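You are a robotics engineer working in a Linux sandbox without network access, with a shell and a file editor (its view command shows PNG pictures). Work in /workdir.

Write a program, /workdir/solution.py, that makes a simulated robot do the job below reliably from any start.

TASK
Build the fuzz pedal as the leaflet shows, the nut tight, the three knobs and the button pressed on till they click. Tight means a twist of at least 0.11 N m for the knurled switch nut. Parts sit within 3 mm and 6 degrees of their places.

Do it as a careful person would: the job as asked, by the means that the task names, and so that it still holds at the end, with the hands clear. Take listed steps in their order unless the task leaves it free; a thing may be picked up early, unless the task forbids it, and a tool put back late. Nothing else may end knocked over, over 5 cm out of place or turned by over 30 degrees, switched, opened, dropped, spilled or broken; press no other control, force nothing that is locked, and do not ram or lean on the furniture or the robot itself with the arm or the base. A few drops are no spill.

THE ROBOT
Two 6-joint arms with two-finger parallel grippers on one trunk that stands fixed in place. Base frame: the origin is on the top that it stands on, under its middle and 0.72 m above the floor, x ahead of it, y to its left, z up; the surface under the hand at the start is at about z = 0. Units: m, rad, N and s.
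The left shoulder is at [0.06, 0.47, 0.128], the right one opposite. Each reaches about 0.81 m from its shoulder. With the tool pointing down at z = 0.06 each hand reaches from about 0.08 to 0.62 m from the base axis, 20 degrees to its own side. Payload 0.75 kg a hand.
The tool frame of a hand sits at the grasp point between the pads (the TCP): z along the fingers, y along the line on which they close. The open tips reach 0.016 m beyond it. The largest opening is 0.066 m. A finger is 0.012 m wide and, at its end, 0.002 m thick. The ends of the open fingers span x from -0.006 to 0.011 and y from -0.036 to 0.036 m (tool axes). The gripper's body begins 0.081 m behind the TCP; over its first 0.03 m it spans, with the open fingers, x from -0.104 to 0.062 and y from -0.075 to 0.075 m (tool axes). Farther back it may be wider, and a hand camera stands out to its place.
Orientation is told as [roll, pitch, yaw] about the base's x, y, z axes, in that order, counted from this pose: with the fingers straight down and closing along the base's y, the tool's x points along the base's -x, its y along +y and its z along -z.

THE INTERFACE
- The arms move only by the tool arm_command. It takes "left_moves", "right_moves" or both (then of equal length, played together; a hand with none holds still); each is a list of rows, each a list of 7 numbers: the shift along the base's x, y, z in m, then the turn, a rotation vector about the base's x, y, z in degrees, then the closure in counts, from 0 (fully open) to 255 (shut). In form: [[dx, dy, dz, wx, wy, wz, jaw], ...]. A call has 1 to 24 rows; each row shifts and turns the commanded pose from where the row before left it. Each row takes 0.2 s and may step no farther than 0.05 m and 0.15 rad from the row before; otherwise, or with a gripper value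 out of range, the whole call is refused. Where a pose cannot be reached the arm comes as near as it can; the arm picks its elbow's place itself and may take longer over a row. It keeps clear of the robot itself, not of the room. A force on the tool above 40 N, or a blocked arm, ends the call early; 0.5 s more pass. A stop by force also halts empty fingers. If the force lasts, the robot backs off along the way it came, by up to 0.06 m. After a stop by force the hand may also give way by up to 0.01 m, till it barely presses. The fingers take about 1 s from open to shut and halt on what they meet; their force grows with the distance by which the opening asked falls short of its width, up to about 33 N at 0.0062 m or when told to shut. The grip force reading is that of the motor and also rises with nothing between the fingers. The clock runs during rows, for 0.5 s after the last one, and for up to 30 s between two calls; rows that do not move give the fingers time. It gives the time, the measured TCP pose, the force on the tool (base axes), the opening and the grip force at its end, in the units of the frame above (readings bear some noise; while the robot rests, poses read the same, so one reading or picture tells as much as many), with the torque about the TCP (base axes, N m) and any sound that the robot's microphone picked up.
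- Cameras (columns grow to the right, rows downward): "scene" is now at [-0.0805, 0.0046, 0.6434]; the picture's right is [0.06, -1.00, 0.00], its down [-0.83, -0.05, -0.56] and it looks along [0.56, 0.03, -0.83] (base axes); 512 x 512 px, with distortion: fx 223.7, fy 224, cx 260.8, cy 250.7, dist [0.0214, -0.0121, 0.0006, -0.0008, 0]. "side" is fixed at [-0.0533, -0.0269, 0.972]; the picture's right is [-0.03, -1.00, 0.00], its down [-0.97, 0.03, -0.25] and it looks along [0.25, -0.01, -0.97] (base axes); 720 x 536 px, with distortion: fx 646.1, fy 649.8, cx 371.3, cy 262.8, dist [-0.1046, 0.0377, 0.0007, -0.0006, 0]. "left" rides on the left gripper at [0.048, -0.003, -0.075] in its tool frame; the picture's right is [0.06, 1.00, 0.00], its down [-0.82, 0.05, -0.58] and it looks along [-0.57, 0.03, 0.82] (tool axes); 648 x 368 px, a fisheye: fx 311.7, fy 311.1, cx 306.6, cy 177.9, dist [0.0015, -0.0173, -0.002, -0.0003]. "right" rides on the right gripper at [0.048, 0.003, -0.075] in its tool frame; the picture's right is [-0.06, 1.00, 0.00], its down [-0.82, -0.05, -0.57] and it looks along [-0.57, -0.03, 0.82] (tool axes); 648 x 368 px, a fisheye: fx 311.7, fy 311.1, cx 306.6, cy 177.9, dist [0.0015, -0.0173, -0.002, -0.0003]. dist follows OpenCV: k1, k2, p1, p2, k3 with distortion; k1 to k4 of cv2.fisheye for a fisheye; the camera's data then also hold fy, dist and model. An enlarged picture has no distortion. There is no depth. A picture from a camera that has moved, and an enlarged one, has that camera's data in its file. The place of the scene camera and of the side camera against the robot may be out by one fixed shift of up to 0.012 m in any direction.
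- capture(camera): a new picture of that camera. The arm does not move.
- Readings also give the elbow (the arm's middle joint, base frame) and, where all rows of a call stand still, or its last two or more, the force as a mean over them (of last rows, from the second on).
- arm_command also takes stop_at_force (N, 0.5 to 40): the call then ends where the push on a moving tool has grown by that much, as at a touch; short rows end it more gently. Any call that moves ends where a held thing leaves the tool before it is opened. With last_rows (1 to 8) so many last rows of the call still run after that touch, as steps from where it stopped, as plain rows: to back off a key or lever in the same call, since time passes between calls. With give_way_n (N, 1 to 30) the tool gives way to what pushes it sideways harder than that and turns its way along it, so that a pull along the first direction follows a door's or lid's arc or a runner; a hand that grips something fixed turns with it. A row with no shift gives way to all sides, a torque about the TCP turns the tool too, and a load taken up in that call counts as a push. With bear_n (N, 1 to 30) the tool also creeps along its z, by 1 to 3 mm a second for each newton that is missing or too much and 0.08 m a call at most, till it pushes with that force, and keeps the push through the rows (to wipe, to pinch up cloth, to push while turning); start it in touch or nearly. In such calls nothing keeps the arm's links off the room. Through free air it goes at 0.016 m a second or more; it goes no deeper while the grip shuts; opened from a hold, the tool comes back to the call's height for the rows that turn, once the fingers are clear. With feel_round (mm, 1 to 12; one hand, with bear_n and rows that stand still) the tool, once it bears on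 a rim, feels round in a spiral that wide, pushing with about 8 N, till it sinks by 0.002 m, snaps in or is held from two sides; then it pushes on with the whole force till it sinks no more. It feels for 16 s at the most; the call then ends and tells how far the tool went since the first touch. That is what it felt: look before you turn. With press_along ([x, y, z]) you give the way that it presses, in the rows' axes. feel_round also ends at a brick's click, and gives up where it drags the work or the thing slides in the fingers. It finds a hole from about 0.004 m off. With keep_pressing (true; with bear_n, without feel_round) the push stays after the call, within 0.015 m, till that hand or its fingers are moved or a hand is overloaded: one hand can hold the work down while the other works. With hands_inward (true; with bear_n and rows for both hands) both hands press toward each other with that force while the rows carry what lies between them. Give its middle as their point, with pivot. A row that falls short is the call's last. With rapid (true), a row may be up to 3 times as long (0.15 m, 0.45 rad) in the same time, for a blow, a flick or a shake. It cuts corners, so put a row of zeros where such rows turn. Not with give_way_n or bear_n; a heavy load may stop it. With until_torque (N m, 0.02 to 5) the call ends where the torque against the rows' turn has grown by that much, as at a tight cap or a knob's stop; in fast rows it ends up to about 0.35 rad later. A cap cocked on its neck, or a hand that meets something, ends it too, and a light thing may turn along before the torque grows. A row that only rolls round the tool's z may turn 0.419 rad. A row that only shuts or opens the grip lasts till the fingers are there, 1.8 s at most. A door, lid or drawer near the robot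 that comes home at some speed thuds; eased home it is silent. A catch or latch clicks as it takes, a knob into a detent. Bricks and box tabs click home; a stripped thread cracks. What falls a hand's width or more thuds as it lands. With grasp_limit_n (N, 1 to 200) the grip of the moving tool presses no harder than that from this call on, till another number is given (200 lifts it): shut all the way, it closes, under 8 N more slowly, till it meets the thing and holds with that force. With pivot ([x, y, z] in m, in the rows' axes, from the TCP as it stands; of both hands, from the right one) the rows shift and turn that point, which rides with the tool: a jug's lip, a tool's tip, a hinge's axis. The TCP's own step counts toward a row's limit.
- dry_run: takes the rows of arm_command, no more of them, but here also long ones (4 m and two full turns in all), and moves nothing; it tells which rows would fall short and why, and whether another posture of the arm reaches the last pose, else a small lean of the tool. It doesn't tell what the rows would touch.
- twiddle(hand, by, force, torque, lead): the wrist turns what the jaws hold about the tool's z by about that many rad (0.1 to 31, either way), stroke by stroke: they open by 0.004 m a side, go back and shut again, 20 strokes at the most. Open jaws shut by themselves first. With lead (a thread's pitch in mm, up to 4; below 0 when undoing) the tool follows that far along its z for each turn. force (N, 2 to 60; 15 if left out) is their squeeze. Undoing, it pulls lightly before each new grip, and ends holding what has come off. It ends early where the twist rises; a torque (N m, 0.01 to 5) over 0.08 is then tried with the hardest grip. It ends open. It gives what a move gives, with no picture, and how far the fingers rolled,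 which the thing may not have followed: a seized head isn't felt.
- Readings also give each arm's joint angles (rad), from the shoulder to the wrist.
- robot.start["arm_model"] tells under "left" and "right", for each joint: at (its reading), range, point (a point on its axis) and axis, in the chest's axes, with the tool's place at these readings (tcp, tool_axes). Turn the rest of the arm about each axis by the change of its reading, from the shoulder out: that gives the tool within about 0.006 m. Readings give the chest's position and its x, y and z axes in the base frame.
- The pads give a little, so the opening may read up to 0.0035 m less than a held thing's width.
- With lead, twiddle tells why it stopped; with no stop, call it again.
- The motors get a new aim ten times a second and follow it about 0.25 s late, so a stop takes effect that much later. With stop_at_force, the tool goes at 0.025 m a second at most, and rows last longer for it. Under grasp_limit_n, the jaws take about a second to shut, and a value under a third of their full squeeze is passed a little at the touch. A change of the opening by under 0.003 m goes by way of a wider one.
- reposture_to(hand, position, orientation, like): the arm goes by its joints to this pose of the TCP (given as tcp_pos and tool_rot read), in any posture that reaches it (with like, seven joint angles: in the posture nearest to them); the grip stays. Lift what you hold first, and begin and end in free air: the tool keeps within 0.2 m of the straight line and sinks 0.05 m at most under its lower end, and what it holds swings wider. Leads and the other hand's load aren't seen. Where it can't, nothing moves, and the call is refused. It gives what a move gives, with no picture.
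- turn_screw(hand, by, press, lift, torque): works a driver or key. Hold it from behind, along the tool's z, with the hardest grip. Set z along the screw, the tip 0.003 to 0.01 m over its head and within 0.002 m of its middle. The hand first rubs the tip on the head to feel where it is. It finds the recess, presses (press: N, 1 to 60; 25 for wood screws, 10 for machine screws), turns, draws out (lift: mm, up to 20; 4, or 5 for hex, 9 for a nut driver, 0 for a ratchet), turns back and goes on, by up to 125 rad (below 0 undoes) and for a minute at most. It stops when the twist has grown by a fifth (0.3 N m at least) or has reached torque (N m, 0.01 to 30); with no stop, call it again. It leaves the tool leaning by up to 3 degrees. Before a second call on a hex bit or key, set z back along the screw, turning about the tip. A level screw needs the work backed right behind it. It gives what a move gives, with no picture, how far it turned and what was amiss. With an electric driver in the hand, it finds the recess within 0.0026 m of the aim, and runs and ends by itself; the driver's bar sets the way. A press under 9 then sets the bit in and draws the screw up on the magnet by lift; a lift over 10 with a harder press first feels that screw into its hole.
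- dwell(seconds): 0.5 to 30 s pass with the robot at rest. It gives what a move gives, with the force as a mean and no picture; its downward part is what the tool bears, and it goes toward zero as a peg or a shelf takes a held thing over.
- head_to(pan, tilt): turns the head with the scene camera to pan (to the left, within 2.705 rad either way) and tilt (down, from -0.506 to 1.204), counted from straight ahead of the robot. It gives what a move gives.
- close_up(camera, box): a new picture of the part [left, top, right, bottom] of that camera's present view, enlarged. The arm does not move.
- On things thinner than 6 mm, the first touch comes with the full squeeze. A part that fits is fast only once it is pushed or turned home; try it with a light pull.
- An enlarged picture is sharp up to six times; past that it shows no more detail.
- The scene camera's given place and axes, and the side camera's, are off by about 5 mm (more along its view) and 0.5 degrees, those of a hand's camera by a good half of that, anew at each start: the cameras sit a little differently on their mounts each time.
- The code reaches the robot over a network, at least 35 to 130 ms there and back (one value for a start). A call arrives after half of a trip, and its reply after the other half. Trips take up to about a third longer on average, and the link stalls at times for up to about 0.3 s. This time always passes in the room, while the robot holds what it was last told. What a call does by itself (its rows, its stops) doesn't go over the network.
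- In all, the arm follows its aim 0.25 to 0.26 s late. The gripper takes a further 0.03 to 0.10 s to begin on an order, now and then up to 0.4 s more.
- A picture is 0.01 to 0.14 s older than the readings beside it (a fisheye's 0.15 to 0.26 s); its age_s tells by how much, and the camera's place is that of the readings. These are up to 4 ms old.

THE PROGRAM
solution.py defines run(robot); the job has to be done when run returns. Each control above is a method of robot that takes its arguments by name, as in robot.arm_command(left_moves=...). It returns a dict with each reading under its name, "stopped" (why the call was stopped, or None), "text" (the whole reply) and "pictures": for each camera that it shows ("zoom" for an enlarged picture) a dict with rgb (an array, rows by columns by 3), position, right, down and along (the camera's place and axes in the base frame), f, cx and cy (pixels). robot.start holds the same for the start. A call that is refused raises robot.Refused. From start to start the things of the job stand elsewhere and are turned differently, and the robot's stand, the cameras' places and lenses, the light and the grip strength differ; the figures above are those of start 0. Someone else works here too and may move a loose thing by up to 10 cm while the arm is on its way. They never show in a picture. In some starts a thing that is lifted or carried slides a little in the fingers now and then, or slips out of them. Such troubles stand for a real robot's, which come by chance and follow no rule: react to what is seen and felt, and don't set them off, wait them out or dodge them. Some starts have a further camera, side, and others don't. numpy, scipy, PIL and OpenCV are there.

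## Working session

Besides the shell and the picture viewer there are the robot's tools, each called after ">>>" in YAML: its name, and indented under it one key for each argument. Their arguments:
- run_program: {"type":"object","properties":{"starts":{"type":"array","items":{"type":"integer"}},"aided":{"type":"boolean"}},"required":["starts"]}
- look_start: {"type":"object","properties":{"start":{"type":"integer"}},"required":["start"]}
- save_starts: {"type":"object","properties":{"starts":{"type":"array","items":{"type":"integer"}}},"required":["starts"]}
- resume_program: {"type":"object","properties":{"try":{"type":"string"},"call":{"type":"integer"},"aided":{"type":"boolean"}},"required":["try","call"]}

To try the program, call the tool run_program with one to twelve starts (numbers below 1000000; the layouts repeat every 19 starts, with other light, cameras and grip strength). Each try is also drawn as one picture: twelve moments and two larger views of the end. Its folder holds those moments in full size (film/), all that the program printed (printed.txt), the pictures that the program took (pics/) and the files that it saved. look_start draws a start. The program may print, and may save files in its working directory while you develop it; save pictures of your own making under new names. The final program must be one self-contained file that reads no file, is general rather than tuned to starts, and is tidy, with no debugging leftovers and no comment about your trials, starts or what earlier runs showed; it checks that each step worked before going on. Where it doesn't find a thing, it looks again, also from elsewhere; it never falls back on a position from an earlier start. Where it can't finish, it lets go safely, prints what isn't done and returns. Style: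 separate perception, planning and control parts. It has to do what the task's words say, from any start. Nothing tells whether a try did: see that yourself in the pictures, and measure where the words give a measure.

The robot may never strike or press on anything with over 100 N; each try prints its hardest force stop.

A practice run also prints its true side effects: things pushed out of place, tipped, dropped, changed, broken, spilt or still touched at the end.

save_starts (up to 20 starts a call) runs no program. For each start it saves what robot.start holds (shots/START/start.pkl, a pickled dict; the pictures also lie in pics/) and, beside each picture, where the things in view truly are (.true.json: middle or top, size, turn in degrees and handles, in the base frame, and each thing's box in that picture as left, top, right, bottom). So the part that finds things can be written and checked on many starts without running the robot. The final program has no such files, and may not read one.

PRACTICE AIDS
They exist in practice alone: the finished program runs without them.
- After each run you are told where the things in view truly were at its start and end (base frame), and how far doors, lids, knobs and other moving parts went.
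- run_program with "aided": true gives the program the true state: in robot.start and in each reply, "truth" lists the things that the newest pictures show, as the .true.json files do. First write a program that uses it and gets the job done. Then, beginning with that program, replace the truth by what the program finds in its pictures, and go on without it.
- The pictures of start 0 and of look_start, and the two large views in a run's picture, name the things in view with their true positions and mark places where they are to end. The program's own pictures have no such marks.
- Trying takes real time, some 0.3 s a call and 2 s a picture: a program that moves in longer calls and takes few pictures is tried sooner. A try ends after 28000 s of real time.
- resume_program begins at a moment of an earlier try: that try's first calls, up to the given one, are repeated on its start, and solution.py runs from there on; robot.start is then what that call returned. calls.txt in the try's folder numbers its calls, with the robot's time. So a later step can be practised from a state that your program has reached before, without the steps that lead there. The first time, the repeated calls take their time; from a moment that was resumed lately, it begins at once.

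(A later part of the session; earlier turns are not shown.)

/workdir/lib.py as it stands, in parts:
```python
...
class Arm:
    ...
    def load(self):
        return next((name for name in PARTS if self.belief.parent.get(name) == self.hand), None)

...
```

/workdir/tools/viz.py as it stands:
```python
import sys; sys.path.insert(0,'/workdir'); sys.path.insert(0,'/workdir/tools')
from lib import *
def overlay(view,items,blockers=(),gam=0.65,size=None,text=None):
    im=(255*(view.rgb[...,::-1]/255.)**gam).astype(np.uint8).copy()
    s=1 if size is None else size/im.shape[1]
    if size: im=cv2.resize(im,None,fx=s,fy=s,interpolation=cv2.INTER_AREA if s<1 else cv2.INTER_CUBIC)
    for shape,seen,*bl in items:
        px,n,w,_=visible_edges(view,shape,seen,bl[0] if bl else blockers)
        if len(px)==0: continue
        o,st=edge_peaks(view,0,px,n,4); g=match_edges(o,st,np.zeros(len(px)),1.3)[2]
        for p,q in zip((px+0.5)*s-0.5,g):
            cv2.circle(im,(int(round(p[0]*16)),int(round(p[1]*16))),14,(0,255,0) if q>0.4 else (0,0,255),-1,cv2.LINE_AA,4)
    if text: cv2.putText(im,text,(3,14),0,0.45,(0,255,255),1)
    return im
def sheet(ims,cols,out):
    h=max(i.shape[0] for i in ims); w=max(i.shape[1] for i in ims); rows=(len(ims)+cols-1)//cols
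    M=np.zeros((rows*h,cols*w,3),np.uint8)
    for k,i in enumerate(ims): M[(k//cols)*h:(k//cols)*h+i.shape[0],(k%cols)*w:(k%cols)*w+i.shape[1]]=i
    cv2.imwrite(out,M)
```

```bash
cd /workdir/runs/012_start7 && grep -v -E '^\[[0-9]+\] t=[0-9]+  [lr] 2 ' log.txt | cut -c1-420
```

```text
[89] [('base', (array([0., 0., 0., 0., 0., 0.]), 0, [0.0, 0.058])), ('board', (array([ 1.,  0.,  1.,  0.,  0., -1.]), 0, [0.011, 0.045])), ('shell', (array([ 1. ,  1. ,  0.5,  0. ,  0. , -1. ]), 0, [0.005, 0.034]))]
[89]    grasp washer ('right', 'cost 3.5 open 35 z-axis in part', array([-0.17,  0.04, -0.98]), 'cam side', array([-0.3, -1. ]), array([-0.3, -0.9])) 20.4s
[90] t=153  l 14 [ 89.1 387.3 118.3]  p [270.7 438.8 207.8] F [0.2, -0.6, -6.5] Tz 0.0 w 64.1 0.0  
[91] t=156  r 13 [ -25.5  357.6 -113.9]  p [247.9 -79.6  89.9] F [-4.7, -10.0, 0.0] Tz 0.04 w 34.9 0.1  
[92]    fit washer 0.90 142 innov [ 5.6  4.7  8.5 -0.6  0.   0.2] sd [4.9 4.8 6.1 1.3 1.3 3.1] 0.2s
[92]    grasp washer ('right', 'cost 3.0 open 35 z-axis in part', array([-0.12,  0.12, -0.98]), 'cam side', array([-0.7, -0.7]), array([-0.4, -0.9])) 15.6s
[93] t=174  r 7 [  5.7   2.7 -42.7]  p [257.3 -74.7  53.8] F [1.4, 1.1, 5.3] Tz -0.02 w 34.9 0.0  
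[94]    fit washer 0.91 138 innov [ 2.3  2.8  0.2 -0.2 -0.3 -0. ] sd [1.9 1.8 1.3 0.6 0.6 3.1] 0.2s
[97]    fit washer 0.79 117 innov [ 0.5  0.5 -0.2 -0.3 -0.2 -0.2] sd [1.1 0.8 1.  0.4 0.4 3.1] 0.1s
[98] t=178  r 1 [0. 0. 0.]  p [261.8 -73.6  30.3] F [-1.6, -3.9, 3.4] Tz 0.0 w 19.5 32.8  
[99] t=180  r 7 [ 0.4  1.5 49.8]  p [257.6 -73.9  67.1] F [0.8, 0.2, -7.3] Tz 0.04 w 19.5 33.0  
[100]    fit washer 0.79 99 innov [ 0.5 -0.6  0.2 -0.3 -0.1 -0. ] sd [1.1 1.1 1.1 3.  3.  4.3] 0.2s
[101] t=182  r 7 [-43.6 126.1  10.2]  p [215.7  53.7  87.1] F [-5.0, -17.3, -1.4] Tz -0.02 w 19.5 32.7  
[102]    fit washer 0.79 99 innov [ 0.2 -0.1  0.1 -0.1 -0.2  0. ] sd [0.2 0.2 0.3 0.4 0.4 4.3] 0.1s
[102]    fit shell 0.80 130 innov [-3.2  0.4  3.4  0.7  1.   1.1] sd [2.8 3.4 3.2 0.6 0.6 0.7] 0.1s
[102]    fit board 0.56 13 innov [ 0.1 -0.4 -0.8  0.1 -0.4  0.1] sd [0.3 0.2 0.7 0.3 0.3 0.2] 0.0s
[102]    fit base 0.72 26 innov [-0.1 -0.1  0.7  0.1 -0.3 -0. ] sd [0.2 0.3 0.5 0.3 0.3 0.2] 0.1s
[103] t=184  r 5 [  3.4  -2.3 -12.7]  p [218.6  54.8  79.1] F [0.2, 2.5, 5.2] Tz 0.01 w 19.5 32.7  
[104]    fit washer 0.80 101 innov [ 0.1 -0.1  0.2 -0.1 -0.3  0. ] sd [0.1 0.2 0.3 0.3 0.3 4.3] 0.2s
[104]    fit shell 0.80 127 innov [-0.3  0.3  0.5  0.2  0.2  0.1] sd [1.1 0.9 0.9 0.3 0.3 0.3] 0.1s
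[104]    fit board 0.57 14 innov [ 0.1 -0.1  0.2  0.2 -0.6 -0.2] sd [0.2 0.2 0.4 0.3 0.2 0.2] 0.0s
[104]    fit base 0.78 24 innov [ 0.1 -0.3  0.4 -0.1 -0.1 -0.1] sd [0.2 0.2 0.4 0.2 0.2 0.2] 0.0s
[107] lined up [   0.1   -0.3   27.5   -0.1    0.1 -160.5]
[108] t=190  r 13 [ -0.1  -2.9 -38.6]  p [222.   57.1  65.5] F [-1.4, -6.3, 9.2] Tz 0.01 w 19.2 33.2  
[109]    fit shell 0.78 116 innov [-0.8  0.6  0.1  0.1  0.   0.1] sd [1.8 1.5 1.  0.3 0.3 1. ] 0.2s
[109]    fit board 0.46 12 innov [ 0.   0.1  0.2  0.5 -0.2  0.1] sd [0.2 0.1 0.4 0.3 0.2 0.2] 0.1s
[109]    fit base 0.70 24 innov [-0.3 -0.7  2.3 -0.1  1.1 -0.1] sd [0.2 0.2 0.5 0.2 0.2 0.2] 0.1s
[109]    fit washer 0.23 27 innov [ 1.2 -3.3 -1.7  4.9 -2.  -0. ] sd [0.7 0.7 0.7 2.  2.  4.7] 0.1s
[109] down [   6.4   -3.    16.1    3.2   -1.9 -160.4] (array([   7.,   -3.,   19.,   -0.,   -0., -159.]), 48, [0.042, 0.065])
[110] t=192  r 1 [0. 0. 0.]  p [220.3  54.5  55.6] F [0.4, -0.3, 3.7] Tz 0.03 w 26.0 0.1  
[111] t=194  r 6 [-4.2 -6.2 46.7]  p [215.1  42.7  81.4] F [1.0, 1.7, -7.6] Tz 0.05 w 26.0 0.0  
[112]    fit shell 0.73 141 innov [ 0.   0.1 -0.1  0.1 -0.3 -0. ] sd [1.7 1.2 1.2 0.2 0.3 1. ] 0.2s
[112]    fit board 0.60 23 innov [-0.3 -0.4  0.2 -0.2 -0.7 -0. ] sd [0.2 0.1 0.5 0.2 0.2 0.2] 0.1s
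[112]    fit base 0.67 37 innov [-0.7 -0.5  2.5  0.1  1.7 -0.5] sd [0.2 0.2 0.4 0.2 0.2 0.2] 0.0s
[112]    fit washer 0.65 63 innov [ -4.3   2.7   1.4  -3.  -12.3  -0.1] sd [1.8 1.8 4.3 4.  4.  5.9] 0.1s
[112] released [   7.4   -1.8    7.2  -15.9    0.6 -159.7] (array([   8.,   -1.,   10.,   -0.,   -0., -110.]), 90, [0.031, 0.057])
[112] == checkpoint washer
[112]    grasp nut ('left', 'cost 2.4 open 35 z-axis in part', array([ 0.  ,  0.17, -0.98]), 'cam side', array([-0.8,  0.5]), array([0.2, 1. ])) 17.8s
[113] t=216  r 16 [  55.1 -488.3  116.4]  p [ 269.7 -437.8  215. ] F [-1.3, 0.7, -6.2] Tz -0.03 w 26.0 0.1  
[114] t=220  l 15 [  64.6 -430.3 -118. ]  p [334.1  12.1  89.9] F [-7.6, 14.2, -1.4] Tz -0.01 w 35.0 0.0  
[115]    fit nut 0.81 131 innov [-1.9  1.9 -2.3 -0.2  0.2 -0. ] sd [3.6 3.6 3.3 1.1 1.  3. ] 0.2s
[115]    grasp nut ('left', 'cost 3.7 open 35 z-axis in part', array([ 0.  ,  0.17, -0.98]), 'cam side', array([-0.8,  0.5]), array([0.2, 1. ])) 7.9s
[116] t=229  l 5 [ 13.   -6.9 -47.8]  p [347.2   5.   46. ] F [-0.6, -0.3, 4.6] Tz 0.01 w 35.0 0.0  
[117]    fit nut 0.79 126 innov [-0.2 -0.5 -0.2  0.   0.  -0. ] sd [1.  1.4 1.3 0.5 0.5 3. ] 0.1s
[118] t=231  l 5 [ -0.2   1.8 -15.5]  p [346.2   5.9  29.4] F [-3.9, 8.0, 1.7] Tz -0.03 w 35.0 0.0  
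[119] t=233  l 5 [ 3.3 -1.4 14.8]  p [347.5   5.9  29.5] F [1.9, -6.6, -4.1] Tz 0.05 w 35.0 0.1  
[120] t=234  l 5 [  1.2  -0.1 -23.3]  p [349.2   5.   21. ] F [-6.2, 8.6, 2.0] Tz -0.02 w 35.0 0.0  
[121]    fit nut 0.86 133 innov [-0.1 -0.1  0.3 -0.  -0.1  0. ] sd [0.8 1.  1.1 0.3 0.3 3. ] 0.1s
[124] t=238  l 1 [0. 0. 0.]  p [349.7   3.4  18.2] F [-5.2, 7.2, 1.8] Tz -0.04 w 19.6 32.5  
[125] t=240  l 7 [ 0.8 -3.7 56.8]  p [348.9   4.6  54.3] F [0.9, -3.2, -8.3] Tz 0.0 w 19.6 32.7  
[126]    fit nut 0.90 113 innov [ 0.8 -0.1 -0.1 -0.1 -0.2  0. ] sd [1.2 1.3 1.2 3.  3.  4.3] 0.2s
[127] t=243  l 13 [-134.9   48.5   39.1]  p [218.9  49.6 104.8] F [6.3, -14.6, -0.1] Tz -0.05 w 19.0 33.2  
[128]    fit nut 0.78 95 innov [ 0.   0.  -0.4 -0.1  0.1 -0. ] sd [0.1 0.2 0.3 0.3 0.3 4.3] 0.1s
[128]    fit shell 0.86 185 innov [ 0.4  1.  -0.4  0.3 -0.5  0.1] sd [2.3 2.3 1.  0.4 0.4 0.4] 0.1s
[128]    fit board 0.51 20 innov [-0.2  0.2  0.2 -0.1  0.7 -0. ] sd [0.2 0.2 0.5 0.3 0.2 0.2] 0.0s
[128]    fit base 0.88 20 innov [-0.2  0.1 -0.4 -0.   0.2  0. ] sd [0.2 0.2 0.4 0.2 0.2 0.2] 0.1s
[129] t=246  l 6 [ -2.2   4.3 -32.6]  p [215.4  53.5  84.5] F [1.1, -1.1, 5.0] Tz -0.01 w 19.0 33.2  
[130]    fit nut 0.80 98 innov [ 0.  -0.  -0.1 -0.1  0.  -0. ] sd [0.1 0.2 0.2 0.2 0.3 4.3] 0.1s
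[130]    fit shell 0.81 160 innov [ 0.2  0.4 -0.5  0.2  0.3  0.2] sd [1.4 0.9 0.8 0.2 0.3 0.2] 0.1s
[130]    fit board 0.44 18 innov [ 0.   0.1  0.4  0.3  0.3 -0.2] sd [0.2 0.2 0.4 0.2 0.2 0.2] 0.1s
[130]    fit base 0.00 0 innov [-0.4  0.2 -0.1 -0.2  0.  -0.3] sd [0.2 0.2 0.4 0.2 0.2 0.1] 0.0s
[131] lined up [ 0.1  0.4 25.6 -0.  -0.1 80.2]
[131] == checkpoint nut_lined
[132] t=249  l 7 [ -0.7  -0.4 -14.5]  p [218.1  51.   72. ] F [-0.1, -2.5, 10.9] Tz -0.02 w 19.0 33.1  
[133]    fit shell 0.83 160 innov [-0.1  0.2  0.   0.2 -0.1 -0. ] sd [1.6 1.4 0.8 0.3 0.3 1. ] 0.2s
[133]    fit board 0.41 19 innov [ 0.1 -0.   0.5 -0.   0.2 -0.2] sd [0.2 0.2 0.4 0.2 0.2 0.2] 0.1s
[133]    fit base 0.00 0 innov [-0.7  3.2  1.4  1.2  0.4 -0.3] sd [0.2 0.2 0.4 0.2 0.2 0.2] 0.0s
[133]    fit nut 0.81 99 innov [ 0.1 -0.  -0.1 -0.3 -0.4  0. ] sd [0.7 0.7 0.7 2.  2.  4.7] 0.1s
[133] down [-2.3 -0.7 16.2  0.4  0.3 80.2] (array([-2. , -1. , 17.5,  0. ,  0. , 63. ]), 1, [0.053, 0.061])
[134] t=252  l 6 [ -2.6   1.9 -11.5]  p [218.   50.7  65.2] F [-2.2, 5.6, 14.5] Tz 0.0 w 19.0 33.3  
[135]    fit shell 0.82 149 innov [ 0.5  0.5 -0.2  0.   0.1 -0.2] sd [1.5 1.2 0.7 0.2 0.2 1. ] 0.1s
[135]    fit board 0.49 25 innov [-0.1 -0.3  0.9  0.3  0.5 -0.1] sd [0.2 0.2 0.4 0.3 0.2 0.2] 0.1s
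[135]    fit base 0.00 0 innov [-0.8  1.4  0.9  0.6  0.4 -0.1] sd [0.2 0.2 0.4 0.2 0.2 0.2] 0.0s
[135]    fit nut 0.25 29 innov [-3.  -2.9 -0.8  2.6 -1.8 -0.1] sd [0.7 0.8 0.8 2.1 2.1 5.1] 0.0s
[135] down [-2.5 -1.   9.8  0.3  1.  80. ] (array([-1. , -1. , 13.5,  0. ,  0. , 64. ]), 30, [0.044, 0.063])
[135] == checkpoint nut_on
[136] t=324 twiddle l 0  {'hand': 'left', 'by': 12, 'force': 15, 'lead': 1.0, 'torque': 0.15} p [216.6  53.6  55.8] F [1.3, -5.1, 0.4] Tz 0.01 w 66.1 0.1  fingers rolled: 2.321 | strokes: 5
[137]    fit shell 0.88 143 innov [ 0.8  0.3  0.1 -0.1 -0.4  1.8] sd [1.8 1.7 0.8 0.3 0.3 1.1] 0.1s
[137]    fit board 0.52 30 innov [ 0.7  0.   1.1 -0.3  0.7 -0.6] sd [0.2 0.3 0.4 0.2 0.2 0.2] 0.1s
[137]    fit base 0.83 19 innov [-0.2  1.3 -0.5  0.2 -0.2 -0.2] sd [0.1 0.2 0.3 0.2 0.2 0.1] 0.0s
[137]    fit nut 0.80 100 innov [ 2.4  3.   5.5  7.5 -7.   0.2] sd [1.4 1.4 2.3 3.5 3.5 5.9] 0.1s
[137] twiddled [-0.4  0.8  4.4 -1.1  0.5  3.6] (array([ -0.7,   0. ,   6.5,   0. ,   0. , -57. ]), 0, [0.042, 0.05])
[137] {'name': 'knurled switch nut', 'centre': [0.216, 0.054, 0.046], 'size': [0.021, 0.02, 0.008], 'yaw': 34.0, 'tilt': 0, 'foot_top_z': [0.042, 0.05]}
[138] t=398 twiddle l 0  {'hand': 'left', 'by': 12, 'force': 15, 'lead': 1.0, 'torque': 0.15} p [224.2  53.2  51.2] F [-1.3, 3.6, 1.5] Tz 0.02 w 0.0 2.2 the grip shut on nothing fingers rolled: 0.733 | strokes: 3 | stopped: the grip shut on nothing
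[139]    fit shell 0.29 39 innov [ 7.   3.8  5.7  0.3 -1.1  1.3] sd [1.5 1.4 0.7 0.2 0.2 1.1] 0.2s
[139]    fit board 0.07 7 innov [-6.2  1.5  1.7  0.3  0.4  2.2] sd [1.6 1.4 0.7 0.3 0.2 1.1] 0.1s
[139]    fit base 0.00 0 innov [ 7.7  5.8 -0.4  0.1  0.   2. ] sd [1.5 1.4 0.7 0.2 0.2 1.1] 0.0s
[139]    fit nut 0.36 21 innov [ -8.3  -3.6   6.1   6.  -10.9  -1.9] sd [1.7 1.6 2.3 2.9 2.9 6.6] 0.1s
[139] twiddled [-0.4  0.8  4.4 -1.1  0.5  3.6] (array([0.7, 1. , 6.5, 0. , 0. , 4. ]), 0, [0.042, 0.05])
[139] {'name': 'knurled switch nut', 'centre': [0.205, 0.066, 0.046], 'size': [0.021, 0.02, 0.008], 'yaw': 96.0, 'tilt': 0, 'foot_top_z': [0.042, 0.05]}
[140] t=401 twiddle l 0  {'hand': 'left', 'by': 12, 'force': 15, 'lead': 1.0, 'torque': 0.15} p [224.1  53.1  51.2] F [-0.4, 3.8, 1.1] Tz 0.04 w 0.0 1.7 the jaws are shut, and hold nothing fingers rolled: 0.0 | strokes: 0 | stopped: the jaws are shut, and hold nothing
[141]    fit shell 0.28 38 innov [ 7.   3.6  5.8  0.5 -1.   1.3] sd [1.8 1.8 0.8 0.2 0.2 1.5] 0.1s
[141]    fit board 0.08 7 innov [-6.3  1.1  1.1  0.1  0.4  2. ] sd [2.  1.8 0.8 0.3 0.3 1.5] 0.1s
[141]    fit base 0.08 2 innov [ 9.2 -6.5 -0.2 -0.2 -0.   4.2] sd [1.8 1.8 0.8 0.2 0.2 1.5] 0.1s
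[141]    fit nut 0.28 7 innov [ 4.2  0.2  5.5 -1.   3.4  0.9] sd [2.3 2.1 3.1 4.  4.  7.2] 0.1s
[141] twiddled [-0.4  0.8  4.4 -1.1  0.5  3.6] (array([ 0.6, -0. ,  6.5,  0. ,  0. ,  4. ]), 0, [0.042, 0.05])
[141] {'name': 'knurled switch nut', 'centre': [0.205, 0.066, 0.046], 'size': [0.021, 0.02, 0.008], 'yaw': 96.0, 'tilt': 0, 'foot_top_z': [0.042, 0.05]}
[141]    calib left bias [ 1.  5.  2. -2. -8. -7.] flange [ 2.2  0.4 -0.3  0.  -0.   0. ] sd [0.6 0.5 1.5 0.1 0.2 0.2] cam [ 47.   -4.4 -79.5]
[141]    calib right bias [ 15.   4.  12. -42. -30.  55.] flange [ 2.8  1.2 -1.1  0.  -0.1  0. ] sd [1.3 1.5 1.8 0.2 0.2 0.2] cam [ 43.4   6.2 -75.7]
```

```bash
cd /workdir/runs/012_start7 && grep -E '^\[(105|106|107|131)\] t' log.txt | cut -c1-200; ls pics | grep png | tr '\n' ' '; python3 - <<'EOF'
import cv2,sys,glob
sys.path.insert(0,'/workdir/tools')
from viz import *
ims=[]
for n in ('104','109','130','133','135','137'):
    im=cv2.imread(f'ov/{n}.jpg'); ims.append(cv2.resize(im[150:500,150:500],None,fx=1.25,fy=1.25,interpolation=cv2.INTER_CUBIC))
sheet(ims,3,'/workdir/v/a.png')
EOF
```

```text
[105] t=185  r 2 [ 1.3 -1.   9.2]  p [221.3  52.1  74.1] F [5.2, 17.9, 0.5] Tz 0.0 w 19.5 32.7  
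[106] t=186  r 2 [-2.2 -0.8  1.8]  p [220.9  50.7  73.3] F [2.9, 8.4, -2.9] Tz 0.02 w 19.5 33.1  
[107] t=187  r 2 [-0.8  4.5  5.2]  p [220.1  52.5  75.6] F [-1.3, -1.9, -5.8] Tz -0.02 w 19.5 32.6  
[131] t=247  l 2 [ 3.7  1.4 -4.5]  p [216.8  53.4  80.8] F [-0.1, -1.9, 5.3] Tz -0.06 w 19.0 33.2  
110_zoom.png 114_zoom.png 117_zoom.png 120_zoom.png 123_zoom.png 125_zoom.png 128_zoom.png 133_zoom.png 137_zoom.png 141_zoom.png 144_zoom.png 148_zoom.png 153_zoom.png 156_zoom.png 158_zoom.png 161_zoom.png 163_zoom.png 166_zoom.png 169_zoom.png 171_zoom.png 
```

View /workdir/v/a.png

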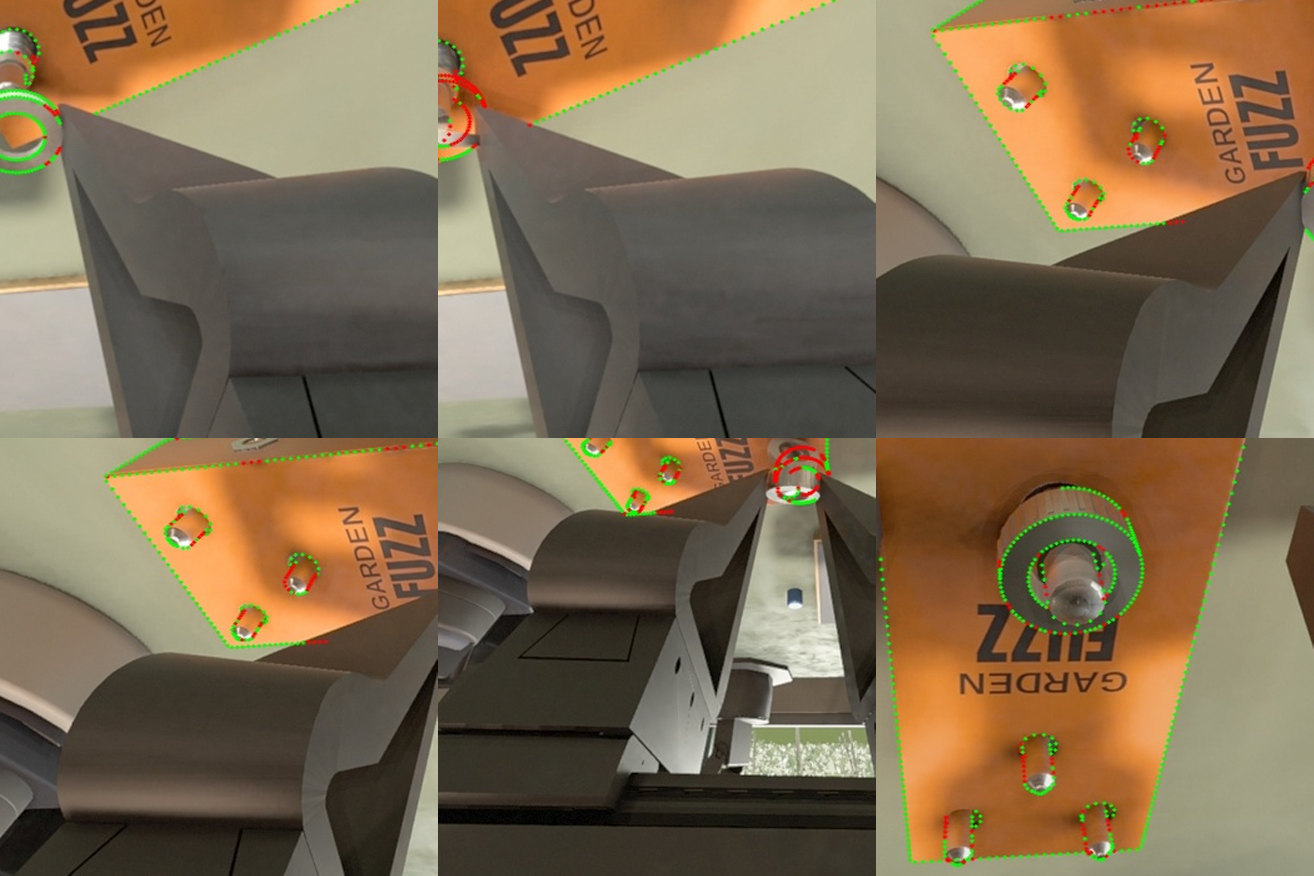

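```bash
cd /workdir/runs/012_start7 && python3 - <<'EOF'
import cv2,sys,glob,json
sys.path.insert(0,'/workdir/tools')
from viz import *
ims=[]
for n in ('128','133','137','156','158','161'):
    im=cv2.imread(f'pics/{n}_zoom.png'); j=json.load(open(f'pics/{n}_zoom.json')); f=j['f']
    u,v=j['cx']+f*0.0,j['cy']+f*(-0.12); h=f*0.2
    M=np.array([[430/(2*h),0,215-430/(2*h)*u],[0,430/(2*h),215-430/(2*h)*v]])
    o=cv2.warpAffine(im,M,(430,430),flags=cv2.INTER_CUBIC); o=(255*(o/255)**.65).astype(np.uint8); cv2.putText(o,f'{n} f={f:.0f}',(3,14),0,.5,(0,255,255)); ims.append(o)
sheet(ims,3,'/workdir/v/a.png')
EOF
```

```text
(no output)
```

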